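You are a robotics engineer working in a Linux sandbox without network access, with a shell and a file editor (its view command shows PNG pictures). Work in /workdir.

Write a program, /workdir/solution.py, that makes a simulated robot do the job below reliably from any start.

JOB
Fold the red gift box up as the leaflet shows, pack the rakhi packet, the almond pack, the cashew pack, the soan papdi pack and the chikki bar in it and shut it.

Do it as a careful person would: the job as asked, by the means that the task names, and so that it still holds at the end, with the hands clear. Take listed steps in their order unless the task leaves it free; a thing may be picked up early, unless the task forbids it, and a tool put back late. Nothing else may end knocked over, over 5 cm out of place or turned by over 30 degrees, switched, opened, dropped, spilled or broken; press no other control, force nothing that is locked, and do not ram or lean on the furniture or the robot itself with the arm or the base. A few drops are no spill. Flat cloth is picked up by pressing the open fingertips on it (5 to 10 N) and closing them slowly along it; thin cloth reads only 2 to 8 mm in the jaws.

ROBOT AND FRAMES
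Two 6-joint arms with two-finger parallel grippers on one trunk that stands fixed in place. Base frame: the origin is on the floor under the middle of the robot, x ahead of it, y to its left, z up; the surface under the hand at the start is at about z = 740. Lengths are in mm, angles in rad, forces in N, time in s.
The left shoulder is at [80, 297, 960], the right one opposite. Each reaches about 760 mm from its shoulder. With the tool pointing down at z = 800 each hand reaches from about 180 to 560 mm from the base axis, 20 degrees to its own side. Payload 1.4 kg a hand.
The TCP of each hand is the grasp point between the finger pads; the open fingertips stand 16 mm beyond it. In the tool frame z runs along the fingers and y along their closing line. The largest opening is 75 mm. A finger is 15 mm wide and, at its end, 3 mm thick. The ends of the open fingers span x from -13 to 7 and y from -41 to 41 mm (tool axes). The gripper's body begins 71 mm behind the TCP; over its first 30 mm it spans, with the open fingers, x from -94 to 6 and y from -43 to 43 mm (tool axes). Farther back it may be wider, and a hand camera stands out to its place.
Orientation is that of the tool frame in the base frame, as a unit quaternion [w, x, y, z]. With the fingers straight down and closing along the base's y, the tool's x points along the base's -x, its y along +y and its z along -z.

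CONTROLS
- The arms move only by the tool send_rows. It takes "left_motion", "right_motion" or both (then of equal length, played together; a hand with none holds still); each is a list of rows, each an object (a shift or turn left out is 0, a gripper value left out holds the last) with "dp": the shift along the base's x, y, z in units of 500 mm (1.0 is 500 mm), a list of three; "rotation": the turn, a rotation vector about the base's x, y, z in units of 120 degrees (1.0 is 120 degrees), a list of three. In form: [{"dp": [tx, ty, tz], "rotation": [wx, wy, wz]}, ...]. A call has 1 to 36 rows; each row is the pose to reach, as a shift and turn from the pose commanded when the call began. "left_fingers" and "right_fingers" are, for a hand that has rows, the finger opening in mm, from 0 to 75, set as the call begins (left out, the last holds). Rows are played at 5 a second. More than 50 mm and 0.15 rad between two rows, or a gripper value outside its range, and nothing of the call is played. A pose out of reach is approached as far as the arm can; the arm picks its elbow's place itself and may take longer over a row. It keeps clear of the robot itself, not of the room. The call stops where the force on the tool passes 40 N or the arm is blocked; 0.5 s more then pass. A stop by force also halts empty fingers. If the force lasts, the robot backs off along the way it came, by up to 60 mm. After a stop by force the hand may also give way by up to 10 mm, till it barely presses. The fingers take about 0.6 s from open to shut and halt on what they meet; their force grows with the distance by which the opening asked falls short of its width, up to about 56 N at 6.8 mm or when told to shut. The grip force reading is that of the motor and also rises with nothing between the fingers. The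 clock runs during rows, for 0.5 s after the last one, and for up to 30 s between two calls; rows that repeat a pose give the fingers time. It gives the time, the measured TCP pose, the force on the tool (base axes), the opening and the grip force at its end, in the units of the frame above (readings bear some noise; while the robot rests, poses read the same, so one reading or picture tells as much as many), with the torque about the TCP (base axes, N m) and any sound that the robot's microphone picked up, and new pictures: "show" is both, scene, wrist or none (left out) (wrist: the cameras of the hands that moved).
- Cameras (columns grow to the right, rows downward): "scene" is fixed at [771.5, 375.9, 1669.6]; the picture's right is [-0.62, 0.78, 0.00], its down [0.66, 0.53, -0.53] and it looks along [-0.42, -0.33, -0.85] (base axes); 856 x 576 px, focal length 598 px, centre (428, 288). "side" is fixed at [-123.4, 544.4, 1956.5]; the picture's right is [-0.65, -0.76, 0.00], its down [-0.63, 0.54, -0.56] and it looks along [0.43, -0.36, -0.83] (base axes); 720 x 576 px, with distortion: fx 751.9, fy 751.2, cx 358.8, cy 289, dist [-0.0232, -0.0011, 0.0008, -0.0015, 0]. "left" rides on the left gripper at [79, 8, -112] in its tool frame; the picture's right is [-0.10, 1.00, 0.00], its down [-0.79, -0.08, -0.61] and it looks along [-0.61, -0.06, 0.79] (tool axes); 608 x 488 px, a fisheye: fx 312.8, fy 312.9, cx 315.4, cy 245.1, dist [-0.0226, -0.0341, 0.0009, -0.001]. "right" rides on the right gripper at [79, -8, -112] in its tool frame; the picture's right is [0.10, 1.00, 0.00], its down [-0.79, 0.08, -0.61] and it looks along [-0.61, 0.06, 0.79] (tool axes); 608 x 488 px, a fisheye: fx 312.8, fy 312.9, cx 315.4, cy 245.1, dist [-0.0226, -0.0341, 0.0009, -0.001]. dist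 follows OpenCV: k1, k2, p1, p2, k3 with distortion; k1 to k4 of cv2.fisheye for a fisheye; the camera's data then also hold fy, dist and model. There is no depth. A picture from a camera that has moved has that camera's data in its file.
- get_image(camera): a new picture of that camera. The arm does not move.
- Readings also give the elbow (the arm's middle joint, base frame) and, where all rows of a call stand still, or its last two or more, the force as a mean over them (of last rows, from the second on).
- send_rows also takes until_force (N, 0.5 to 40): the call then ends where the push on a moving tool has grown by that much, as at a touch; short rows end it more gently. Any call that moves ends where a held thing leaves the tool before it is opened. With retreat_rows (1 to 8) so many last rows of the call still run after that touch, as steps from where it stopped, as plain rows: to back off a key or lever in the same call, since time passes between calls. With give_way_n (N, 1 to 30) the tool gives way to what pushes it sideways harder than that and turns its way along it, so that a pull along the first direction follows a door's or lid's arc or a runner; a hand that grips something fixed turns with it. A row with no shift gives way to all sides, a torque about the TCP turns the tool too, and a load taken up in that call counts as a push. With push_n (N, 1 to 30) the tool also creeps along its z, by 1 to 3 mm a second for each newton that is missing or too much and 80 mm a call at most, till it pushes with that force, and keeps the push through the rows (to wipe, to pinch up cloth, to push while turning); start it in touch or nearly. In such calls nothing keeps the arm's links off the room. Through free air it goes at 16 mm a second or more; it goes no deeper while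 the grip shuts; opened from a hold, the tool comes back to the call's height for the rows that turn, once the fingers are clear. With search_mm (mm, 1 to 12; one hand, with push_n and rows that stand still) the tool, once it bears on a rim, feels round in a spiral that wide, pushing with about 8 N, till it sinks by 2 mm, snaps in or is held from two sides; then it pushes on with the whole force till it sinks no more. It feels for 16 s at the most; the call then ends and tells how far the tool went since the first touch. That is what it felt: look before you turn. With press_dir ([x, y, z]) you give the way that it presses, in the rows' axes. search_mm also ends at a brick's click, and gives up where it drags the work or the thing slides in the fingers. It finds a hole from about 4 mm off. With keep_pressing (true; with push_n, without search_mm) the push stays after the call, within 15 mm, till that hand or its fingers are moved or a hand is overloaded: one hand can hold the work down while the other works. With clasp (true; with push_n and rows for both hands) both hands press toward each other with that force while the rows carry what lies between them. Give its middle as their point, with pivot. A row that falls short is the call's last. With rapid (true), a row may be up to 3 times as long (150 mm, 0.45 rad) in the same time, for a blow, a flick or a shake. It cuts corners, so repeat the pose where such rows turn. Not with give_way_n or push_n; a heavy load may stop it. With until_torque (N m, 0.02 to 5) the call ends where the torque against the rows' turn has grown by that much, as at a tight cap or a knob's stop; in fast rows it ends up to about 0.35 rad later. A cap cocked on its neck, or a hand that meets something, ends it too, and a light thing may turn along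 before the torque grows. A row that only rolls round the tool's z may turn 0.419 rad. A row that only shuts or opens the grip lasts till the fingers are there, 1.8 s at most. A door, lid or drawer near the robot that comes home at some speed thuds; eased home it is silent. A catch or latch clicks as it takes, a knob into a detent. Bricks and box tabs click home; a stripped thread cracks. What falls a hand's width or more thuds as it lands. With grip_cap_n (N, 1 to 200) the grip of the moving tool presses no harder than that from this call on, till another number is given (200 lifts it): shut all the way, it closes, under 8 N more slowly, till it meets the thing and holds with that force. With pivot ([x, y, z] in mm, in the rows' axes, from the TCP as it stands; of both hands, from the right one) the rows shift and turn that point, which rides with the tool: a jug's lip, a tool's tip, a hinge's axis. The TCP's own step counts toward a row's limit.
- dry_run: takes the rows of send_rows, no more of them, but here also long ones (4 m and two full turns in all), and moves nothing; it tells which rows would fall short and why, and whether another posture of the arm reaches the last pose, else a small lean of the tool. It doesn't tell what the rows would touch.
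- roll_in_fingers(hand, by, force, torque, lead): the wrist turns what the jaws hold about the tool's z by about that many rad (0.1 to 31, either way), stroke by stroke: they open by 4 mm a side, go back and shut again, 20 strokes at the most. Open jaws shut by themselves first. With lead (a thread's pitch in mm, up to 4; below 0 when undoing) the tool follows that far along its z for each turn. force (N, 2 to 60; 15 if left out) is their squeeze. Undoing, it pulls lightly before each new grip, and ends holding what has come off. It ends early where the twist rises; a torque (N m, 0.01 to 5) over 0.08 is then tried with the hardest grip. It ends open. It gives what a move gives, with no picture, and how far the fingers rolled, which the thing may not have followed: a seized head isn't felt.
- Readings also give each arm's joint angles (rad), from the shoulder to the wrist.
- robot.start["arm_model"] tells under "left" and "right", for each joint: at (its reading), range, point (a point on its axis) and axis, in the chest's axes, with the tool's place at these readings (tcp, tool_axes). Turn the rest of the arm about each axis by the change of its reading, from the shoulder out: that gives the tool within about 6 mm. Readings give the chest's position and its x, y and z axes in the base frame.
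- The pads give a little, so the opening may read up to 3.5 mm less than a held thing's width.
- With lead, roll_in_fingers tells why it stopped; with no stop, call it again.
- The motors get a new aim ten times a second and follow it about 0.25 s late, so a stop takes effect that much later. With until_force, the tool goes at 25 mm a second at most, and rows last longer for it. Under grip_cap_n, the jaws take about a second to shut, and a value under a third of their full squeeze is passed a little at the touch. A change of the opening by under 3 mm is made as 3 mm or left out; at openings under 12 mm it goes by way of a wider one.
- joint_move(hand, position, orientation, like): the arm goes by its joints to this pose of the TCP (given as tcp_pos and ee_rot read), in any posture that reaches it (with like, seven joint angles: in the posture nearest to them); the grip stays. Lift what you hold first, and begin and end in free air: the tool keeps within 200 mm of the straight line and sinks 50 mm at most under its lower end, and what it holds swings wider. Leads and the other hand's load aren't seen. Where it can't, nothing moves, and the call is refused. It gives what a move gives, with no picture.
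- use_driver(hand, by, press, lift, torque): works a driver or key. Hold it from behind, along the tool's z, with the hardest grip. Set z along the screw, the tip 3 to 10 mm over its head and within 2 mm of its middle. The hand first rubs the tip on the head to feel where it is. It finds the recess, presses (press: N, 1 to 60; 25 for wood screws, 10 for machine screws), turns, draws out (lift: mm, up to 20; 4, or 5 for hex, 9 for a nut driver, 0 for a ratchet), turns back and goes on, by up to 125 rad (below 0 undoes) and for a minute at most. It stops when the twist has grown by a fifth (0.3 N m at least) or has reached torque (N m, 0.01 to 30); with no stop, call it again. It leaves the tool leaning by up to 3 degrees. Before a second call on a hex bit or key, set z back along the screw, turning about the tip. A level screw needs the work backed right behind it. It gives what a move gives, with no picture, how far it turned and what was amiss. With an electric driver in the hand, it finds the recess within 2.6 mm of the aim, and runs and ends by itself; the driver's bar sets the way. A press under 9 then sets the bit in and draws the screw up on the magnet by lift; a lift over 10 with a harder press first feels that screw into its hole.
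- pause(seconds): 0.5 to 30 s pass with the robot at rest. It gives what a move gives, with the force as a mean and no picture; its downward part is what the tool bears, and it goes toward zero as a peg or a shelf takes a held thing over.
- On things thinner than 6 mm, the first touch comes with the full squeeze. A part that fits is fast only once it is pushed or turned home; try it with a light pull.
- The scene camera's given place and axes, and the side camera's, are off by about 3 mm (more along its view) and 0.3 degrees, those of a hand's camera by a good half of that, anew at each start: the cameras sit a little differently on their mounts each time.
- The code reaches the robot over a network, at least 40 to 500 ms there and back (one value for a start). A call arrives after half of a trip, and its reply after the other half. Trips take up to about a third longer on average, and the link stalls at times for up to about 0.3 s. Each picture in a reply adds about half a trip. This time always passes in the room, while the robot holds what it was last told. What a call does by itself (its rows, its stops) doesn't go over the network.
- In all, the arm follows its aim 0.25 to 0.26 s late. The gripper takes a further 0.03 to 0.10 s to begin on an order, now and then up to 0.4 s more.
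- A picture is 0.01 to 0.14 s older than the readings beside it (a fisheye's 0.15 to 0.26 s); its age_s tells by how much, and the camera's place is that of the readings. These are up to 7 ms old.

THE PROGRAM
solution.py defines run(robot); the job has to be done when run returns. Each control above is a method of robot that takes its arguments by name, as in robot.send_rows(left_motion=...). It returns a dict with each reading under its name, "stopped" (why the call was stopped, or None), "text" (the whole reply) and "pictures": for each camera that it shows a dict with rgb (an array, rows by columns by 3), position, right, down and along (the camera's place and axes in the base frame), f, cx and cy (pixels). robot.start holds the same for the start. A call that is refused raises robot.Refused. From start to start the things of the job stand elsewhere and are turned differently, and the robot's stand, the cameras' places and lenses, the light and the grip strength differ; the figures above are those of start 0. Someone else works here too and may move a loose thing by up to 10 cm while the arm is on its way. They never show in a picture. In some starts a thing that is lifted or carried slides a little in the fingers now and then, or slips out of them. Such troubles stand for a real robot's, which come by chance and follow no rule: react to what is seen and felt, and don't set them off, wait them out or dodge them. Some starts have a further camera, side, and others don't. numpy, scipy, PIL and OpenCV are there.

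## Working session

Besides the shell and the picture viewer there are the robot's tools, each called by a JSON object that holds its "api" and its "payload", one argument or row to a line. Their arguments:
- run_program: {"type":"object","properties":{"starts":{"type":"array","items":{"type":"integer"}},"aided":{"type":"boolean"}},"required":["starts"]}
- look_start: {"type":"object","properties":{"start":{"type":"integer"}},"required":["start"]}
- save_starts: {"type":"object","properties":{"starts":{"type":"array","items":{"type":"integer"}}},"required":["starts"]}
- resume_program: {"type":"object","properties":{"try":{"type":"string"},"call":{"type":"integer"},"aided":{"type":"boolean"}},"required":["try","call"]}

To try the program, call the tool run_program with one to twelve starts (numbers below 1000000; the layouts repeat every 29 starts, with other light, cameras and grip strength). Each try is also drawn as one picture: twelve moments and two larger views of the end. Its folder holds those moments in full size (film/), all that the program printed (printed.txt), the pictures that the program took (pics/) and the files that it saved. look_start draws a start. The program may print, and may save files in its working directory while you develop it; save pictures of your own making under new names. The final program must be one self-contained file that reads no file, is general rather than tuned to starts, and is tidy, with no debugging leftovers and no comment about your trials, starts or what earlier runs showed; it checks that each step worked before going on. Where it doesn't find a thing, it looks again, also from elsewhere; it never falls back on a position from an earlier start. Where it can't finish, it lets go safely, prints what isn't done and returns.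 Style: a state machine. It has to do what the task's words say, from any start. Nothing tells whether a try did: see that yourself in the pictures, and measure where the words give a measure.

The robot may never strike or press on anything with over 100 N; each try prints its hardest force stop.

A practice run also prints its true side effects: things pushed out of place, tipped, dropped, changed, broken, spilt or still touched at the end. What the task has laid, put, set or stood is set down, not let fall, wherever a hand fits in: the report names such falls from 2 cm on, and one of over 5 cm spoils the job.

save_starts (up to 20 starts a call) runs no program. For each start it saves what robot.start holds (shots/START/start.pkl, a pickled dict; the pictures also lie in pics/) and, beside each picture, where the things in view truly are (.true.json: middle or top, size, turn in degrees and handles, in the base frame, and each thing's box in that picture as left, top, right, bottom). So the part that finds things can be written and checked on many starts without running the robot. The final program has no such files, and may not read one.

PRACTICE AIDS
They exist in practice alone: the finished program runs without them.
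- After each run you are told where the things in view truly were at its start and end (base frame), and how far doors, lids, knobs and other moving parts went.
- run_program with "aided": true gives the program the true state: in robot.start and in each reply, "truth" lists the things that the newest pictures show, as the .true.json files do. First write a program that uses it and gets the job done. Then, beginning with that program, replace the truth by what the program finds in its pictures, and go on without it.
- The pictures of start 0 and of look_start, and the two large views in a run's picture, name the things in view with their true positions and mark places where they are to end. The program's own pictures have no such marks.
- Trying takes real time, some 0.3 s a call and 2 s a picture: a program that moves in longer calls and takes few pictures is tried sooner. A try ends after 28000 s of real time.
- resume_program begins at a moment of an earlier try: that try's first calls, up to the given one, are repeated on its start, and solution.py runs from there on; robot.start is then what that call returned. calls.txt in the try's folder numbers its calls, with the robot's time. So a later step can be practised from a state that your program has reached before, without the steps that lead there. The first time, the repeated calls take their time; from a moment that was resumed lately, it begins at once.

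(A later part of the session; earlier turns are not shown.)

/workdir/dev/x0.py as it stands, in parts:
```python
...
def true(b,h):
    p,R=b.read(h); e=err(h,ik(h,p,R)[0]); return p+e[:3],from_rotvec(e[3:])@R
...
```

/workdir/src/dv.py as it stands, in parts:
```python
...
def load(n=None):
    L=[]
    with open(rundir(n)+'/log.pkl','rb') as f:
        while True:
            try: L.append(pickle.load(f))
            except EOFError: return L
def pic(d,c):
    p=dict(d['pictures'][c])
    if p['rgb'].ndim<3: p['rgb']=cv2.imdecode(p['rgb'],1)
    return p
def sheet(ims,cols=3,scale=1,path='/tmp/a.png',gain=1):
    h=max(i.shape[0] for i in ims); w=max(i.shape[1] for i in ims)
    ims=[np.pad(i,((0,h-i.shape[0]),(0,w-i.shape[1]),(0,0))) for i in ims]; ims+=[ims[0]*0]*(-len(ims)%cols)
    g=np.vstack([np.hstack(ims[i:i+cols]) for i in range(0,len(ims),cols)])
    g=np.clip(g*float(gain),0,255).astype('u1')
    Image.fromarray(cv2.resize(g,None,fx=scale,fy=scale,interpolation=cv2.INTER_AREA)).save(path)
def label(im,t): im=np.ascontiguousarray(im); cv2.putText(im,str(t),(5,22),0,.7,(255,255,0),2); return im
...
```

```bash
cd /workdir/src; cat g_steps.py i_pack.py
```

```text
from f_plan import *  #DEV
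# ---------------------------------------------------------------- ways to work the card
# A crease's frame has x toward the panel's free edge as it lies flat, y along the crease and z up.

ALONG = {"side": (-58, 0, 58), "wing": (-22, 22), "flap": (-50, 0, 50), "inner": (-18, 18)}
TILTS = rad([-24, -12, 0, 12, 24])
LID, LID_RAISED = family("back"), rad(75)


def stance(lean, side, tilt=0.0):
    """Tool axes that close across a crease, leaning out over it and tilted along it."""
    z = np.array([-np.sin(lean), 0, -np.cos(lean)])
    y = side * np.array([-np.cos(lean), 0, np.sin(lean)])
    return np.c_[np.cross(y, z), y, z] @ about(Y, tilt)


def radial(a):
    return np.stack([np.cos(a), 0 * a, np.sin(a)], -1)


def some(rows, count):
    return rows[np.linspace(0, len(rows) - 1, count).round().astype(int)]


def holding(hinge):
    """The other hand's step while that crease is bent."""
    if hinge == "front":
        return hold_step([(x, y, 0) for x in (-35, 0, 35) for y in (25, 50)], 20)
    if hinge == "flap":
        return hold_step([(x, y, 0) for x in (-35, 0, 35) for y in (-20, 30, 60)], 14)
    s = np.sign(PANELS[hinge].crease[0, 3])
    rows, force = ((-62, 0, 62), 24) if "side" in hinge else ((120, 165, 215, 270), 18)
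    return hold_step([(-s * x, y, abs(x - 20) / 100 + (y == 120) / 2) for x in (-25, 5, 35) for y in rows], force)


def pry_step(name):
    length = PANELS[name].length
    level = np.arcsin(CARD / (length + 10))
    keys = [((6, 0, 45), level), ((6, 0, 0), level), ((-18, 0, 42), -0.7)]
    ways = []
    for side, tilt, along in product((1, -1), TILTS, ALONG[name.rstrip("+-")]):
        outer = lowest_corner(stance(0, side, tilt), -side * (length + 19) / 2)
        edge = np.array([length, along, -CARD / 2])
        poses = [frame(edge + by, stance(lean, side, tilt), outer) for by, lean in keys]
        ways.append(Way(poses, outer, abs(along) / 300 + 4 * abs(tilt), side=side, tilt=tilt, level=level))
    return Step("pry up the " + name, name, ways, length + 19, family(name), force=20, support=-4)


def sweep(edge, hinge, rest, last, lean):
    """The fingertip's way and push that carry an edge round a crease, from where it rests up to the angle last."""
    first, radius = np.arctan2(edge[2], edge[0]), norm(edge)
    a = np.linspace(first, first + last - rest, int((last - rest) * radius / (5 if radius < 80 else 10)) + 2)
    depth = np.minimum(max(edge[2] + CARD / 2, 4) + 8 * (a - first), 12.5 if radius < 80 else 16)
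    points = radius * radial(a) - depth[:, None] * radial(np.maximum(a, np.pi / 2 - lean))
    turning = crease_moment(hinge, a - first + rest, rest) / norm(points)
    grip = np.clip(2 - (a + lean - rad(10)) / rad(35), 0, 1) * (4 if radius < 80 else 2.5)
    return points, turning[:, None] * radial(a + np.pi / 2) - grip[:, None] * radial(a)


def fold_step(name, hinge, edge, rest, last):
    ways = []
    for lean in rad([10, 1]):
        points = sweep(edge, hinge, rest, last, lean)[0]
        points = np.vstack([points[0] + (8, 0, 50), points[0] + X * 12, some(points, 6)])
        for side, tilt, along in product((1, -1), rad([-30, -15, 0, 15, 30]), ALONG[name.rstrip("+-")]):
            R = stance(lean, side, tilt)
            tip = lowest_corner(R, -side * 37.5)
            ways.append(Way(frame(points + Y * along, R, tip), tip, abs(along) / 200 + abs(tilt) / 2 + (lean < 0.1),
                            R=R, along=along, lean=lean))
    return Step("fold the " + hinge, hinge, ways, 75, family(hinge), holding(hinge))


def ear_sweep(name, angle, headings, lean, tilt):
    """The tool's poses, its working point and its push round an ear's crease, in the box's frame."""
    s, e = np.sign(PANELS[name].crease[:2, 3])
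    a = np.linspace(angle - rad(17), rad(160), int((rad(177) - angle) / rad(10)) + 2)
    turns = np.linspace(*headings, len(a))
    points = 44 * np.c_[-np.sin(a), np.cos(a), 0 * a]
    face = np.array([np.cos(turns[0]), np.sin(turns[0]), 0])
    points[0] += face * max(60 * np.sin(turns[0] - angle) + 13 - points[0] @ face, 0)  # the whole finger clears the ear
    points = (points + (103, 83.3, 11)) * (s, e, 1)
    turns = (s < 0) * np.pi + s * e * turns
    tip = np.array([6, -s * e * 37.5, 16])
    pushes = np.c_[-s * np.cos(a), -e * np.sin(a), 0 * a] * np.clip(0.3 + (a - angle) / 2.5, 0, 1.4)[:, None]
    return frame(points, about(Z, turns) @ stance(lean, s * e, tilt), tip), tip, pushes


def ear_step(name, angle):
    ways = []
    for first, last, tilt, lean in product(rad([-35, -18, 0]), rad([0, 20, 40]), rad([0, 14, 28]), rad([10, 1])):
        poses, tip, _ = ear_sweep(name, angle, (first, last), lean, tilt)
        keys = [shifted(poses[0], Z * 62), *some(poses, 6), shifted(poses[max(len(poses) - 10, 0)], Z * 62)]
        ways.append(Way(keys, tip, abs(first - min(angle, 0)) + abs(last - 0.45) + abs(tilt - 0.2) + (lean < 0.1) / 2,
                        style=((first, last), lean, tilt)))
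    spots = [(x, y, 0) for x in (-40, 0, 40) for y in ((40, 115, 170) if "fore" in name else (-40, -110))]
    return Step("fold the ear " + name, "box", ways, 75, [name] + family(PANELS[name].parent), hold_step(spots, 16))


def pinch_step(name, angle, alongs, height):
    """Closing the fingers on a standing panel, so that it stands at that angle."""
    ways = []
    for side, tilt, along in product((1, -1), TILTS, alongs):
        R = stance(np.pi / 2 - angle, side, tilt)
        tip, point = lowest_corner(R), height * radial(np.array(angle)) + Y * along
        ways.append(Way(frame([point + Z * (68 - height), point], R, tip), tip, abs(tilt) + abs(along) / 200))
    return Step("pinch the " + name, name, ways, 56, [name])


def drag_step(angles, move):
    """Sliding the carton by a standing side; move is its new pose in its present frame."""
    ways, path = [], blend(np.eye(4), move, np.linspace(0, 1, 4), np.zeros(3))
    for name in [name for name in ("side+", "side-") if angles[name] > rad(55)]:
        crease = panel_frames(np.eye(4), angles)["floor"] @ PANELS[name].crease
        for way in pinch_step(name, max(angles[name], rad(84)), (-30, 0, 30), 12).ways:
            hover, pinch = crease @ way.poses
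            ways.append(Way([hover, *(path @ pinch), path[-1] @ hover], way.tip, way.cost, name=name))
    return Step("slide the carton", "box", ways, 56, NAMES)


def tuck_sweep(edge):
    """The way and push of the finger's back that take the front strip up and over, in the front crease's frame."""
    a, b = np.linspace(min(np.arctan2(edge[2], edge[0]), 1.5), np.pi / 2, 8), rad(np.linspace(100, 175, 9))
    radius = min(norm(edge), 110)
    over = Z * WALL + np.linspace(radius - 13 - WALL, 54, 9)[:, None] * radial(b)
    return (np.vstack([radius * radial(a) - 13 * Z, over]),
            np.vstack([1.5 * radial(a + np.pi / 2), np.linspace(2, 3.5, 9)[:, None] * radial(b + np.pi / 2)]))


def tuck_step(edge):
    points, ways = tuck_sweep(edge)[0], []
    keys = np.vstack([points[0] + (18, 0, 45), points[0] + X * 18, some(points, 5), (-30, 0, 13)])
    for side, tilt in product((1, -1), TILTS):
        R = stance(rad(14), side, tilt)
        tip = lowest_corner(R, side * 30)
        ways.append(Way(frame(keys, R, tip), tip, abs(tilt), R=R, side=side, tilt=tilt))
    holder = hold_step([(x, y, 0) for x in (-20, 0, 20) for y in (45, 58)], 18)
    return Step("tuck in the front", "front", ways, 60, family("front") + ["fore+", "fore-"], holder)


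def click_step():
    """Pressing on the top of the front wall with the shut fingers."""
    ways = []
    for side, tilt, along in product((1, -1), TILTS, (-25, 0, 25)):
        R = stance(0, side, tilt)
        tip = lowest_corner(R)
        ways.append(Way(frame([(-4, along, WALL + 14), (-4, along, WALL + 2)], R, tip), tip, abs(tilt) + abs(along) / 100))
    return Step("click the tabs home", "front", ways, 0, family("front") + ["fore+", "fore-"], force=27)


def lid_states(angles, totals):
    """The carton's frames as the lid is pushed up through those angles to the table; both its creases give."""
    states, now = [], angles["back"] + angles["lid"]
    for total in totals:
        back = min(angles["back"] + 0.62 * (total - now), rad(89))
        states.append(panel_frames(np.eye(4), {**angles, "back": back, "lid": total - back}))
    return states


def hold_under_lid(states):
    swept = [box for frames in states for box in panel_boxes(frames, LID)]
    return hold_step([(x, y, 0) for x in (-30, 0, 30) for y in (-15, -40)], 14, swept)


def lift_step(angles):
    """Raising the lid by one of its standing wings, which pivots a little between the fingers."""
    totals = np.linspace(angles["back"] + angles["lid"], LID_RAISED, 9)
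    states, ways = lid_states(angles, totals), []
    for name, s in (("wing+", 1), ("wing-", -1)):
        creases = np.array([frames["lid"] @ PANELS[name].crease for frames in states])
        for way in pinch_step(name, angles[name], (s * 15,), 22).ways:
            poses = creases @ way.poses[1]
            slip = about(Y, -0.5 * (totals - totals[0]) * np.sign(poses[0, 0, 1]))
            poses = frame(place(poses, way.tip), poses[:, :3, :3] @ slip, way.tip)
            if poses[0, 1, 0] > 0:  # the fingers' broad side faces away from the flap
                ways.append(Way([creases[0] @ way.poses[0], *poses], way.tip, abs(poses[0, 1, 2] + 0.2)))
    return Step("fold the back wall up", "box", ways, 40, ["lid", "wing+", "wing-"], hold_under_lid(states))


def swing_step(title, angles, last, helper=None):
    """Pushing the lid over from behind with the tips of the shut fingers."""
    now, ways = angles["back"] + angles["lid"], []
    totals = np.linspace(now, last, int((last - now) / rad(8)) + 2)
    states = lid_states(angles, totals)
    lids = np.array([frames["lid"] @ PANELS["back"].crease for frames in states])
    turn = PANELS["back"].crease[:3, :3]
    for lean, side, tilt, along in product(rad([40, 28]), (1, -1), TILTS, (-30, 0, 30)):
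        R = turn @ stance(lean, side, tilt)
        tip = lowest_corner(R, side * 3)
        rim = np.maximum(totals, np.pi / 2 - lean + rad(10))
        depth = 24 + 22 * np.clip((totals - rad(110)) / rad(50), 0, 1)
        points = place(lids, (216, along, -CARD / 2)) - depth[:, None] * radial(rim) @ turn.T
        points[:, 2] = np.maximum(points[:, 2], 6)
        clear = points[0] + Y * 22
        ways.append(Way(frame([clear - 45 * R[:, 2], clear, *points], R, tip), tip,
                        abs(tilt) + abs(along) / 100 + (lean < 0.6) * (now < 0.8),
                        pushes=np.clip((totals - now) / 1.3, 0, 1.3)[:, None] * radial(totals + np.pi / 2) @ turn.T))
    return Step(title, "box", ways, 0, LID, helper or hold_under_lid(states))


def guide_step():
    """A finger's back as a ramp that leads the flap in behind the front wall."""
    ways = []
    for side, tilt, along in product((1, -1), TILTS, (-30, 0, 30)):
        R = stance(rad(30), side, tilt)
        tip = lowest_corner(R, side * 23)
        ways.append(Way(frame([(25, along, 95), (-14, along, 60), (25, along, 75)], R, tip), tip, abs(tilt) + abs(along) / 100))
    return Step("guide the flap", "front", ways, 40, family("front") + ["fore+", "fore-"])


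from h_fold import *  #DEV
# ---------------------------------------------------------------- moving the packs

SIZES = {"rakhi packet": (110, 40, 17), "almond pack": (70, 50, 20), "cashew pack": (70, 50, 20),
         "soan papdi pack": (55, 55, 20), "chikki bar": (90, 40, 17)}
# Where each pack's middle goes, in the box's frame: clear of where the lid's wings and flap come down.
BERTHS = {"rakhi packet": (0, 43, 11.3), "almond pack": (-41, -21, 12.8), "cashew pack": (41, -21, 12.8),
          "soan papdi pack": (-38, -20, 32.8), "chikki bar": (0, 43, 28.3)}


class Pack:
    def __init__(self, name, pose):
        self.name, self.size, self.pose, self.held = name, np.array(SIZES[name], float), pose, False

    def turns(self):
        """The turns that leave the pack's shape as it is."""
        return frame(np.zeros(3), about(Z, rad(np.arange(0, 360, 90 if self.size[0] == self.size[1] else 180))))

    def filling(self):
        """Balls that fill the pack, in its own frame."""
        inner = self.size / 2 - 8
        return np.array([(x, y, 0, 11) for x in np.linspace(-inner[0], inner[0], 5) for y in (-inner[1], inner[1])])


def pick_step(pack):
    ways = []
    for turn, tilt in product(pack.turns(), rad([0, -10, 10, -20, 20, -32, 32])):
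        R = turn[:3, :3] @ DOWN @ about(Y, tilt)
        tip, grasp = lowest_corner(R), frame(np.zeros(3), R, (-2, 0, 8))
        grasp = shifted(grasp, Z * (3.5 - pack.size[2] / 2 - place(grasp, tip)[2]))
        ways.append(Way([shifted(grasp, Z * 40), grasp], tip, abs(tilt)))
    return Step("pick up the " + pack.name, pack.name, ways, min(pack.size[1] + 24, 75), [pack.name])


def set_step(pack, pick, origin, spots):
    """Setting a pack, held as by that pick, down at one of the spots (pose, cost)."""
    ways = []
    for (spot, cost), turn in product(spots, pack.turns()):
        down = spot @ turn @ pick.poses[1]
        rise = 72 - spot[2, 3] + pack.size[2] / 2 if origin == "box" else 35
        ways.append(Way([shifted(down, Z * rise), down], pick.tip, cost, spot=spot @ turn))
    return Step("set down the " + pack.name, origin, ways, pack.size[1] + 9, [pack.name])


class Packer(Planner):
    """The steps that move a pack."""

    def choose_carry(self, pack, origin, spots):
        """The best plans of one arm for picking the pack up and setting it down; or None."""
        pairs = [(pick, plan) for arm in self.arms for pick in self.rank(pick_step(pack), arm)
                 for plan in self.rank(set_step(pack, pick, origin, spots), arm)[:1]]
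        return max(pairs, key=lambda pair: pair[0].score + pair[1].score, default=None)

    def carry(self, pack, pick, plan):
        arm = pick.arm
        note(pick.step.title, "", pick); note(plan.step.title, "", plan)  #DEV
        arm.travel(pick.hover(), pick.opening)
        arm.approach(pick.hover(), pick.tip)
        arm.glide(pick.at(pick.poses[1]), tip=pick.tip, step=12, rest=0)
        arm.stay(5, fingers=0, cap=15)
        note("grip", pack.name, arm, pick.tip)  #DEV
        if abs(arm.opening - pack.size[1]) > 7:
            raise Trouble(f"the {pack.name} is not in the fingers")
        filling = pack.filling()
        pack.held, arm.burden = True, np.c_[local(pick.poses[1], filling[:, :3]), filling[:, 3]]
        arm.rise(45)
        arm.travel(plan.hover())
        arm.approach(plan.hover(), plan.tip)
        down = plan.at(plan.poses[1])
        arm.glide([shifted(down, Z * 12), down, down], [NO_FORCE, NO_FORCE, -Z * 2], plan.tip, step=10)
        note("down", "box", arm, plan.tip)  #DEV
        arm.stay(2, fingers=plan.opening)
        pack.held, arm.burden, pack.pose = False, np.zeros((0, 4)), plan.at(plan.spot)
        arm.glide(shifted(plan.hover(), Z * 10), tip=plan.tip, step=18, look=True)
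```

```bash
cd /workdir/src; cat h_fold.py x_dev.py mock.py dv.py build.sh m.sh o.sh
```

```text
from g_steps import *  #DEV
# ---------------------------------------------------------------- working the card


class Folder(Planner):
    """The steps that move and bend the carton."""

    def edge(self, name, hinge):
        """The lower corner of a panel's free edge, in the frame of the crease that is to bend."""
        panel = PANELS[name]
        point = place(self.tracker.frames()[name] @ panel.crease, (panel.length, 0, -CARD / 2))
        return local(self.rig.origin(hinge), point) * (1, 0, 1)

    def drag(self, target):
        """Pinches a standing side and slides the carton to a pose."""
        start = self.tracker.box
        plan = self.take_up(drag_step(self.tracker.angles, np.linalg.inv(start) @ target))[0]
        arm, poses = plan.arm, plan.at(plan.poses)
        arm.approach(poses[0], plan.tip)
        arm.glide(plan.at(plan.poses[1]), tip=plan.tip, step=15, rest=0)
        arm.stay(4, fingers=0, cap=20)
        note("pinch", plan.name, arm, plan.tip)  #DEV
        grasp = np.linalg.inv(self.tracker.box) @ arm.pose
        arm.glide(poses[2:-1], tip=plan.tip, step=16, turn=0.07)
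        arm.settle()
        note("dragged", "floor", arm)  #DEV
        arm.stay(2, fingers=30)
        moved = arm.pose @ np.linalg.inv(grasp)
        self.tracker.assume([0, 1, 2], [*moved[:2, 3], np.arctan2(moved[1, 0], moved[0, 0])], [6, 6, 0.07])
        self.tracker.assume_fold(plan.name, self.tracker.angles[plan.name], rad(6))
        log("predicted", self.tracker.x[:2], deg(self.tracker.x[2]))  #DEV
        arm.rise(75, look=True)

    def pry(self, name):
        """Lifts the edge of a flat panel: one finger holds its parent down, the other nips the edge; the hand leans in."""
        plan = self.take_up(pry_step(name))[0]
        arm, outer, length = plan.arm, plan.tip, PANELS[name].length
        middle, inner = outer * (1, 0, 1), outer * (1, -(length + 5) / plan.opening, 1)
        arm.approach(plan.at(shifted(plan.poses[1], Z * 12)), middle)
        arm.glide(plan.at([plan.poses[1]] * 2), [NO_FORCE, -Z * 9], middle, step=6, rest=0)
        note("land", name, arm, outer)  #DEV
        arm.stay(2, fingers=length + 7)
        pivot = np.append(local(self.rig.origin(name), place(arm.pose, inner))[:2], CARD / 2)

        def leaning(leans):
            return plan.at([frame(pivot, stance(plan.level - lean, plan.side, plan.tilt), inner) for lean in leans])

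        arm.glide(leaning([0]), -Z * 24, inner * (1, 0.7, 1), rest=0)
        arm.stay(2, fingers=length - 4, cap=13)
        note("nip", name, arm, outer * (1, arm.opening / plan.opening, 1))  #DEV
        reached = 0.0
        for leans in rad(np.linspace(2.5, 38, 21)).reshape(3, -1):
            if arm.squeeze < 2.5 or arm.opening < length - 2 or not arm.glide(leaning(leans), -Z * 24, inner, rest=0):
                break
            reached = leans[-1] * (1.15 if arm.squeeze > 2.5 else 0.85)
            note(f"lean {deg(reached):.0f}", name, arm, inner)  #DEV
        arm.glide(arm.goal, tip=inner, rest=0, fingers=arm.opening + 6)
        self.tracker.loosen(4)
        for panel, share in (("top", 0.45), ("inner", 0.55)) if name == "inner" else ((name, 1),):
            self.tracker.assume_fold(panel, max(self.tracker.angles[panel], rest_angle(reached * share)), rad(4))
        arm.glide([shifted(arm.goal, Z * 25), plan.at(shifted(plan.poses[0], -X * 15))], look=True)

    def fold(self, name, hinge, last):
        """Hooks a fingerpad under a lifted edge and carries it round, while the other hand holds the carton."""
        plan, holder = self.take_up(fold_step(name, hinge, self.edge(name, hinge), self.tracker.angles[hinge], last))
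        arm = plan.arm

        def poses(points):
            return plan.at(frame(points + Y * plan.along, plan.R, plan.tip))

        arm.approach(plan.at(shifted(plan.poses[1], Z * 14)), plan.tip)
        points, forces = sweep(self.edge(name, hinge), hinge, self.tracker.angles[hinge], last, plan.lean)
        forces = forces @ self.rig.origin(hinge)[:3, :3].T
        on_table = -Z * 2.5 * (points[0, 2] < 2)
        arm.glide(poses(points[0] + [X * 12, X * 4, 0 * X]), [on_table, on_table, forces[0] + on_table], plan.tip,
                  step=6, rest=0)
        note("hook", hinge, arm, plan.tip)  #DEV
        for part in np.array_split(np.arange(len(points)), 2):  #DEV
            arm.glide(poses(points[part]), forces[part], plan.tip, rest=0); note("sweep", hinge, arm, plan.tip)  #DEV
        #FIN arm.glide(poses(points), forces, plan.tip, rest=0)
        if last > rad(150):
            arm.glide(poses(points[-1] - Z * 3), forces[-1] - Z * (0 if "side" in name else 5), plan.tip, rest=0)
            note("more", hinge, arm, plan.tip)  #DEV
        rest = max(rest_angle(last) + rad(5), self.tracker.angles[hinge])
        turned = np.unwrap(np.arctan2(points[:, 2], points[:, 0]))
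        back = np.flatnonzero(turned > turned[-1] - (last - rest) - rad(14))[::-2]
        away = points[back[-1]] * 1.1 + X * 5
        easing = np.minimum(np.linspace(0.8, 0, len(back)), 4 / norm(forces[back]))[:, None] * forces[back]
        arm.glide(poses(np.vstack([points[back], away, away + Z * 35])), [*easing, NO_FORCE, NO_FORCE], plan.tip, rest=0)
        self.tracker.loosen(1)
        self.tracker.assume_fold(hinge, rest, rad(6))
        if "side" in name:
            for ear in family(name)[1:]:
                self.tracker.assume_fold(ear, -rad(33), rad(10))
        self.let_go(holder)
        arm.rise(20, look=True)

    def fold_ear(self, name):
        """Sweeps a finger round an ear's crease, low down so that the side keeps its angle, till the ear stays in."""
        plan, holder = self.take_up(ear_step(name, self.tracker.angles[name]))
        arm = plan.arm
        arm.approach(plan.hover(), plan.tip)
        poses, tip, forces = ear_sweep(name, self.tracker.angles[name], *plan.style)
        poses, forces = plan.at(poses), forces @ self.tracker.box[:3, :3].T
        arm.glide(poses[0], tip=tip, step=15, rest=0)
        note("down", name, arm, None)  #DEV
        for part in np.array_split(np.arange(len(poses)), 2):  #DEV
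            arm.glide(poses[part], forces[part], tip, step=14, turn=0.14, rest=0); note("sweep", name, arm, None)  #DEV
        #FIN arm.glide(poses, forces, tip, step=14, turn=0.14, rest=0)
        back = poses[:-12:-2]
        arm.glide([*back, shifted(back[-1], Z * 65)], tip=tip, rest=0)
        side = PANELS[name].parent
        self.tracker.loosen(1)
        self.tracker.assume_fold(name, rad(87), rad(6))
        self.tracker.assume_fold(side, self.tracker.angles[side] - rad(4), rad(5))
        self.let_go(holder)
        arm.stay(look=True)

    def straighten(self, name, angle):
        """Pinches a standing panel, which leaves it parallel to the fingers."""
        plan = self.take_up(pinch_step(name, angle, (-22, 0, 22), 12))[0]
        arm = plan.arm
        arm.glide(plan.at(plan.poses[1]), tip=plan.tip, step=15, rest=0)
        arm.stay(4, fingers=0, cap=12)
        note("pinch", name, arm, plan.tip)  #DEV
        arm.stay(1, fingers=30)
        self.tracker.loosen(3)
        self.tracker.assume_fold(name, angle - rad(2), rad(4))
        arm.rise(75, look=True)

    def tuck(self):
        """Pushes the raised front strip up, over and down, and closes the fingers on the double wall."""
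        plan, holder = self.take_up(tuck_step(self.edge("inner", "front")))
        arm = plan.arm
        arm.approach(plan.at(plan.poses[1]), plan.tip)
        points, forces = tuck_sweep(self.edge("inner", "front"))
        forces = forces @ self.rig.origin("front")[:3, :3].T
        for part in np.array_split(np.arange(len(points)), 3):  #DEV
            arm.glide(plan.at(frame(points[part], plan.R, plan.tip)), forces[part], plan.tip, step=10, rest=0); note("sweep", "front", arm, plan.tip)  #DEV
        #FIN arm.glide(plan.at(frame(points, plan.R, plan.tip)), forces, plan.tip, step=10, rest=0)

        def move(point, lean, opening, push, **how):
            R = stance(lean, plan.side, plan.tilt)
            tip = lowest_corner(R, plan.side * opening / 2)
            arm.glide(plan.at(frame(point, R, tip)), push * Z, tip, step=5, turn=0.06, **{"rest": 0, **how})
            note("down", "front", arm, tip)  #DEV

        opening = plan.opening
        for down in rad([18, 34, 47, 58, 66]):
            point = np.array([-7, 0, 52.5]) + 48 * radial(np.pi + down)
            move(point, rad(14) * max(1 - down / 0.8, 0), 3 - point[0], -4, fingers=opening, cap=25)
            opening = 3 - point[0]
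        arm.stay(3, fingers=0, cap=30)
        note("nip", "front", arm, plan.tip * (1, arm.opening / plan.opening, 1))  #DEV
        self.let_go(holder)
        holder.arm.glide(shifted(holder.arm.goal, self.tracker.box[:3, 1] * 70 + Z * 20), rest=0)
        for lean in rad([-7, -14, -20]):
            move((1 - arm.opening, 0, 10), lean, arm.opening, -6, fingers=0, rest=1)
            if arm.opening < 10.8:
                break
        move((-8, 0, 10), -rad(3), 9.6, -6, rest=1)
        move((-8, 0, 8), 0, 9.6, -8, fingers=0, cap=8, rest=3)
        move((-8, 0, 6), 0, 9.6, -12, rest=2)
        move((-18, 0, 12), 0, 30, 0, fingers=30, rest=2)
        self.tracker.loosen(4, rad(3))
        for name in ("front", "top", "inner", "fore+", "fore-", "side+", "side-"):
            self.tracker.assume_fold(name, np.pi / 2, rad(4))
        arm.rise(105, look=True)

    def click(self):
        """Presses the tabs home; tells whether they were heard to click."""
        plan = self.take_up(click_step())[0]
        plan.arm.approach(plan.hover(), plan.tip)
        self.press(plan)
        heard = "click" in self.rig.reply["text"]
        note("click", "front", plan.arm, plan.tip)  #DEV
        self.let_go(plan, rest=1, look=True)
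        return heard

    def lid_rests(self, back, lid):
        self.tracker.loosen(1.5, rad(2))
        for name, angle in (("back", back), ("lid", lid)):
            self.tracker.assume_fold(name, rest_angle(angle) + rad(3), rad(6))

    def lift_lid(self):
        """Takes the lid by a standing wing and raises it, which bends the back wall up."""
        plan, holder = self.take_up(lift_step(self.tracker.angles))
        arm = plan.arm
        arm.approach(plan.hover(), plan.tip)
        arm.glide(plan.at(plan.poses[1]), tip=plan.tip, step=15, rest=0)
        arm.stay(4, fingers=0, cap=10)
        note("pinch", "back", arm, plan.tip)  #DEV
        arm.glide(plan.at(plan.poses[2:]), Z * 0.8, plan.tip, step=15, turn=0.08, rest=0)
        note("lifted", "back", arm, plan.tip)  #DEV
        arm.glide(plan.at(plan.poses[:4:-1]), tip=plan.tip, step=20, rest=0)
        arm.stay(2, fingers=40)
        self.lid_rests(0.62 * LID_RAISED, 0.38 * LID_RAISED)
        arm.glide(arm.goal @ frame(-Z * 60), look=True)
        self.let_go(holder)

    def shut(self):
        """Swings the lid down while a finger of the other hand leads its flap in, and presses it home."""
        plan, guide = self.take_up(swing_step("shut the lid", self.tracker.angles, rad(180), guide_step()))
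        arm, turn = plan.arm, self.tracker.box[:3, :3].T
        guide.arm.approach(guide.at(guide.poses[1]), guide.tip)
        arm.glide(plan.at(plan.poses[1]), tip=plan.tip, rest=0)
        poses, pushes = plan.at(plan.poses[2:]), plan.pushes @ turn
        for part in np.array_split(np.arange(len(poses) - 1), 6):  #DEV
            arm.glide(poses[part], pushes[part], plan.tip, step=12, rest=0); note("swing", "back", arm, plan.tip)  #DEV
        #FIN arm.glide(poses[:-1], pushes[:-1], plan.tip, step=12, rest=0)
        arm.glide(poses[-2], -Z * 3, plan.tip, rest=0)
        note("in", "back", arm, plan.tip)  #DEV
        guide.arm.glide(guide.at([guide.poses[2], guide.poses[0]]), tip=guide.tip, rest=0)
        arm.glide([poses[-1]] * 2, [-Z * 4, -Z * 12], plan.tip, step=6, rest=2)
        note("home", "back", arm, plan.tip)  #DEV
        for name in LID:
            self.tracker.assume_fold(name, np.pi / 2, rad(4))
        self.tracker.loosen(4)
        self.let_go(plan, rest=1, look=True)
        note("free", "back", arm, plan.tip)  #DEV


import pickle,time
np.set_printoptions(precision=1,suppress=True,linewidth=220,legacy='1.25')
AID=True; RIG=None; N=[0]
TN={'front':'front wall','top':'wall top','inner':'inner wall','back':'back wall','lid':'lid','flap':'lid flap'}
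for s_,w_ in(('+','right'),('-','left')): TN.update({'side'+s_:w_+' side','fore'+s_:w_+' front ear','aft'+s_:w_+' back ear','wing'+s_:w_+' lid wing'})
def log(*a): print(N[0],*a,file=open('out.txt','a'))
def truth(r): return {x['name'].replace('red gift box ',''):x for x in (r['truth']['things'] if isinstance(r['truth'],dict) else r['truth'])} if 'truth' in r else {}
def tang(r): t=truth(r); return {k:t[v]['now'] for k,v in TN.items() if v in t and 'now' in t[v]}
def astr(A): return ' '.join(f'{k}={v:.0f}' for k,v in A.items() if abs(v)>1.5)
def record(rig,order,r):
    N[0]+=1
    d={k:v for k,v in rig.reply.items() if k not in('pictures','arm_model')}
    d['pictures']={c:{**p,'rgb':cv2.imencode('.png',p['rgb'])[1]} for c,p in (r.get('pictures') or {}).items()}
    d['n']=N[0]; d['tag']=''; d['kw']={k:v for k,v in order.items() if 'motion' not in k}
    if d['pictures']: d['state']=(rig.tracker.x.copy(),rig.tracker.cov.copy(),dict(rig.tracker.seen_at)); d['packs']={k:(p.pose,p.size) for k,p in rig.packs.items()}
    with open('log.pkl','ab') as f: pickle.dump(d,f)
    for l in r.get('text','').split('\n'):
        if any(w in l.lower() for w in('click','thud','sound','crack','left the','slid')): log('HEARD',l[:150])
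def seen(rig,view):
    A=tang(rig.reply); t=rig.tracker; b=truth(rig.reply).get('red gift box')
    bad=' '.join(f'{k}={deg(t.angles[k]):.0f}/{v:.0f}' for k,v in A.items() if abs(deg(t.angles[k])-v)>2.5)
    log('see',view.name,round(rig.share[view.name],2),len(view.fit[0]) if hasattr(view,'fit') else 0,b and (t.x[:2]-b['centre'][:2]),b and round(deg(wrap(t.x[2]-rad(b['yaw']))),1),bad)
    if AID:
        for k,v in truth(rig.reply).items():
            if k in rig.packs and not rig.packs[k].held: rig.packs[k].pose=tpose(v)
        for k,v in A.items():
            if abs(deg(t.angles[k])-v)>2.5: t.assume_fold(k,rad(v),rad(1))
def note(tag,name,a,b=None):
    r=RIG.reply
    if isinstance(a,Plan):
        f=lambda p:f"{p.arm.hand} score {p.score:.2f} at {local(RIG.tracker.box,p.at(p.poses[1])[:3,3]).round()} z {p.at(p.poses[1])[:3,2].round(2).tolist()} x {p.at(p.poses[1])[:3,0].round(1).tolist()}"
        log(f"t={r['time_s']:.0f}",tag.upper(),name,f(a),'' if b is None else f'| {f(b)} gap {b.gap:.0f}')
    else:
        H=RIG.origin(name) if b is not None else RIG.tracker.box; b=TIP if b is None else b
        bx=truth(r).get('red gift box',{})
        log(' ',tag,local(H,place(a.pose,b)),'aim',local(H,place(a.goal,b)),'w',a.opening,'g',a.squeeze,'F',(H[:3,:3].T@a.force).round(),astr({k:v for k,v in tang(r).items() if name in NAMES and k in family(name)+lineage(name) or name=='front' and k[:4] in('side','fore')}),bx.get('centre','')[:2],bx.get('yaw'))
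def tpose(t): return frame(t['centre'],about(Z,rad(t['yaw'])))
def checkpoint(rig,name):
    t=rig.tracker; log('CHECKPOINT',name,astr({k:deg(v) for k,v in t.angles.items()}),'| truth',astr(tang(rig.reply)))
    pickle.dump((t.x,t.cov,t.seen_at,N[0],[(a.sent,a.aim,a.wish,a.push,a.tip,a.lag,a.trim) for a in rig.arms]),open(f'ck_{name}.pkl','wb'))
def need(rig,name,lo,hi=400):
    v=tang(rig.reply).get(name,deg(rig.tracker.angles[name]))
    if not lo<=v<=hi: raise Trouble(f'dev guard {name}={v}')
def begin(robot,ck=None):
    global RIG
    RIG=rig=Rig(robot); T=truth(robot.start); t=rig.tracker
    rig.packs={k:Pack(k,tpose(v)) for k,v in T.items() if k in SIZES}
    if ck:
        t.x,t.cov,t.seen_at,N[0],A=pickle.load(open(ck,'rb'))
        for a,s in zip(rig.arms,A): a.sent,a.aim,a.wish,a.push,a.tip,a.lag,a.trim=s
    else:
        b=T['red gift box']; rig.table_edge=b['centre'][0]-150; t.assume([0,1,2],[*b['centre'][:2],rad(b['yaw'])],[2,2,.01])
        for c in('scene','side','left','right'):
            if c in robot.start['pictures']: rig.see(rig.view(c,robot.start['pictures'][c]))
    return rig
# kinematic dry run of solution.py: python3 mock.py start
import sys,os,pickle,numpy as np,time,importlib.util
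from scipy.spatial.transform import Rotation as Rot
sp=importlib.util.spec_from_file_location('sol','/workdir/solution.py'); S=importlib.util.module_from_spec(sp); sp.loader.exec_module(S)
import json,glob
class Mock:
    class Refused(Exception): pass
    def __init__(s,n):
        s.start=pickle.load(open(f'/workdir/shots/{n}/start.pkl','rb')); s.start['truth']=json.load(open(glob.glob(f'/workdir/shots/{n}/pics/*scene*.true.json')[0]))['things']
        if getattr(S,'FROM',None):
            run,ck=S.FROM; n_=pickle.load(open(f'/workdir/runs/{run}/ck_{ck}.pkl','rb'))[3]; f=open(f'/workdir/runs/{run}/log.pkl','rb')
            while (d:=pickle.load(f))['n']!=n_: pass
            s.start={**d,'pictures':{'scene':0}}
        s.r={k:v for k,v in s.start.items() if k!='pictures'}; s.T={h:S.read_pose(h,s.r) for h in S.HANDS}; s.r['truth']=[t for t in s.r['truth'] if 'now' not in t]; s.r['truth']=[]
    def get_image(s,camera): return {'text':''}
    def send_rows(s,**k):
        for h in S.HANDS:
            if h+'_motion' not in k: continue
            rows=k[h+'_motion']; assert 1<=len(rows)<=36; T0=P=s.T[h]
            for r in rows:
                T=S.frame(T0[:3,3]+np.array(r['dp'])*500,S.spin(np.array(r['rotation'])*S.rad(120))@T0[:3,:3]); d,a=S.apart(P,T); assert d<=50 and a<=.15,(d,a); P=T
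            s.T[h]=T; arm=S.RIG.arms[S.HANDS.index(h)]; T=S.chain(h,arm.aim)[0]
            s.r[h+'_tcp_pos']=T[:3,3].tolist(); s.r[h+'_ee_rot']=np.roll(Rot.from_matrix(T[:3,:3]).as_quat(),1).tolist(); s.r[h+'_contact_force']=list(-arm.push)
            if h+'_fingers' in k: s.r[h+'_gripper_width']=k[h+'_fingers']+(9 if k.get('grip_cap_n',200)<100 else 0); s.r[h+'_finger_force']=9
            if k.get(h+'_fingers')==0:
                for p in S.RIG.packs.values():
                    if S.norm(p.pose[:3,3]-arm.goal[:3,3])<25: s.r[h+'_gripper_width']=p.size[1]
            s.r['time_s']+=len(rows)*.2+.7
        return {**s.r,'stopped':None,'text':''}
if __name__=='__main__':
    os.makedirs('/tmp/m',exist_ok=True); os.chdir('/tmp/m'); os.system('rm -f *'); t=time.time(); S.run(Mock(int(sys.argv[1]))); print('cpu',time.time()-t)
# offline helpers
import sys,glob,pickle,time; sys.path.insert(0,'/workdir/src')
from d_track import *
from PIL import Image
np.set_printoptions(precision=1,suppress=True,linewidth=220)
def rundir(n):
    if '_' in str(n): a,b=n.split('_'); return f'/workdir/runs/{int(a):03d}_start{b}'
    return sorted(glob.glob(f'/workdir/runs/{int(n):03d}_*'))[0] if n is not None else sorted(glob.glob('/workdir/runs/*'))[-1]
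def load(n=None):
    L=[]
    with open(rundir(n)+'/log.pkl','rb') as f:
        while True:
            try: L.append(pickle.load(f))
            except EOFError: return L
def pic(d,c):
    p=dict(d['pictures'][c])
    if p['rgb'].ndim<3: p['rgb']=cv2.imdecode(p['rgb'],1)
    return p
def sheet(ims,cols=3,scale=1,path='/tmp/a.png',gain=1):
    h=max(i.shape[0] for i in ims); w=max(i.shape[1] for i in ims)
    ims=[np.pad(i,((0,h-i.shape[0]),(0,w-i.shape[1]),(0,0))) for i in ims]; ims+=[ims[0]*0]*(-len(ims)%cols)
    g=np.vstack([np.hstack(ims[i:i+cols]) for i in range(0,len(ims),cols)])
    g=np.clip(g*float(gain),0,255).astype('u1')
    Image.fromarray(cv2.resize(g,None,fx=scale,fy=scale,interpolation=cv2.INTER_AREA)).save(path)
def label(im,t): im=np.ascontiguousarray(im); cv2.putText(im,str(t),(5,22),0,.7,(255,255,0),2); return im
TN={'front':'front wall','top':'wall top','inner':'inner wall','back':'back wall','lid':'lid','flap':'lid flap'}
for s,w in(('+','right'),('-','left')): TN.update({'side'+s:w+' side','fore'+s:w+' front ear','aft'+s:w+' back ear','wing'+s:w+' lid wing'})
def truth(r): return {x['name'].replace('red gift box ',''):x for x in (r['truth']['things'] if isinstance(r['truth'],dict) else r['truth'])}
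def tang(r): t=truth(r); return {k:t[v]['now'] for k,v in TN.items() if v in t and 'now' in t[v]}
def overlay(view,tr=None,scale=1):
    im=cv2.resize(view.rgb,None,fx=scale,fy=scale,interpolation=cv2.INTER_CUBIC)
    if hasattr(view,'fit'):
        panel,px,n,off,found=view.fit
        for p,m,o,f in zip(px,n,off,found): cv2.circle(im,tuple(np.round((p*scale-.5)*16).astype(int)),20,(0,255,0) if f and abs(o)<1.5 else (255,255,0) if f else (0,120,255),-1,cv2.LINE_AA,4)
    return im
#!/bin/bash
# dev build: ./build.sh x1.py
cd /workdir/src; cat [a-k]_*.py x_dev.py "$@" | grep -v '^from [a-z]_[a-z]* import' > /workdir/solution.py; python3 -m py_compile /workdir/solution.py && date
#!/bin/bash
cd /workdir/src; python3 mock.py ${1:-12}; grep -v -e '   settle' -e '^[0-9]*   ' -e ' see ' -e CHECKP /tmp/m/out.txt | cut -c1-220 | tail -${2:-30}
#!/bin/bash
d=$(ls -d /workdir/runs/* | grep "${1:-.}" | tail -1); echo $d; date; grep -v '   settle' $d/out.txt | cut -c1-${W:-200}
```

```bash
cd /workdir; python3 -c "
import json,glob
d=json.load(open(glob.glob('shots/12/pics/*scene*.true.json')[0]))
print({k:v for k,v in d.items() if k!='things'})
for t in d['things'][:8]: print(t)
"; ls start0 start0/pics; python3 -c "
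import json
print(json.load(open('/workdir/start0/pics/000_scene.json')))"
```

```text
{'time_s': 0.0}
{'name': 'red gift box', 'centre': [408.0, 62.0, 742.0], 'size': [203.0, 173.0, 3.0], 'yaw': -170.0, 'tilt': 0, 'foot_top_z': [740.0, 743.0], 'box': [305, 259, 450, 375]}
{'name': 'rakhi packet', 'centre': [321.0, 450.0, 748.0], 'size': [110.0, 40.0, 17.0], 'yaw': -17.0, 'tilt': 0, 'foot_top_z': [740.0, 757.0], 'box': [549, 388, 623, 443]}
{'name': 'red gift box inside', 'top': [408.0, 61.0, 743.0], 'size': [176.0, 136.0], 'yaw': -170.0}
{'name': 'almond pack', 'centre': [437.0, 437.0, 750.0], 'size': [70.0, 50.0, 20.0], 'yaw': -163.0, 'tilt': 0, 'foot_top_z': [740.0, 760.0], 'box': [509, 430, 559, 489]}
{'name': 'cashew pack', 'centre': [535.0, 453.0, 750.0], 'size': [70.0, 50.0, 20.0], 'yaw': -93.0, 'tilt': 0, 'foot_top_z': [740.0, 760.0], 'box': [468, 481, 530, 547]}
{'name': 'soan papdi pack', 'centre': [339.0, 312.0, 750.0], 'size': [55.0, 55.0, 20.0], 'yaw': -61.0, 'tilt': 0, 'foot_top_z': [740.0, 760.0], 'box': [491, 349, 530, 389]}
{'name': 'chikki bar', 'centre': [442.0, -360.0, 748.0], 'size': [90.0, 40.0, 17.0], 'yaw': -114.0, 'tilt': 0, 'foot_top_z': [740.0, 757.0], 'box': [220, 192, 247, 228]}
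{'name': 'red gift box inner wall', 'centre': [377.0, 232.0, 742.0], 'handles': [[373.0, 250.0, 742.0]], 'moves': 'turns', 'axis': [0.98, 0.18, 0.0], 'pivot': [381.0, 206.0, 742.0], 'now': 0.0, 'shut_open': [90.0, 0.0], 'box': [413, 313, 501, 406]}
start0:
pics

start0/pics:
000_left.json
000_left.png
000_right.json
000_right.png
000_scene.json
000_scene.png
000_side.json
000_side.png
{'position': [771.5, 375.9, 1669.6], 'right': [-0.6223, 0.7828, 0.0], 'down': [0.6633, 0.5273, -0.5311], 'along': [-0.4157, -0.3305, -0.8473], 'f': 598.4, 'cx': 428.0, 'cy': 288.0, 'age_s': 0.041}
```

```bash
cd /workdir/src; cat > /tmp/v.py <<'E'
from dv import *
L=load('31_12')
ims=[label(pic(d,c)['rgb'],f"{d['n']} {c}") for d in L for c in d['pictures'] if d['n']>=276]
sheet(ims,3,0.8)
E
PYTHONPATH=$PYTHONPATH:. python3 /tmp/v.py
```

```text
(no output)
```

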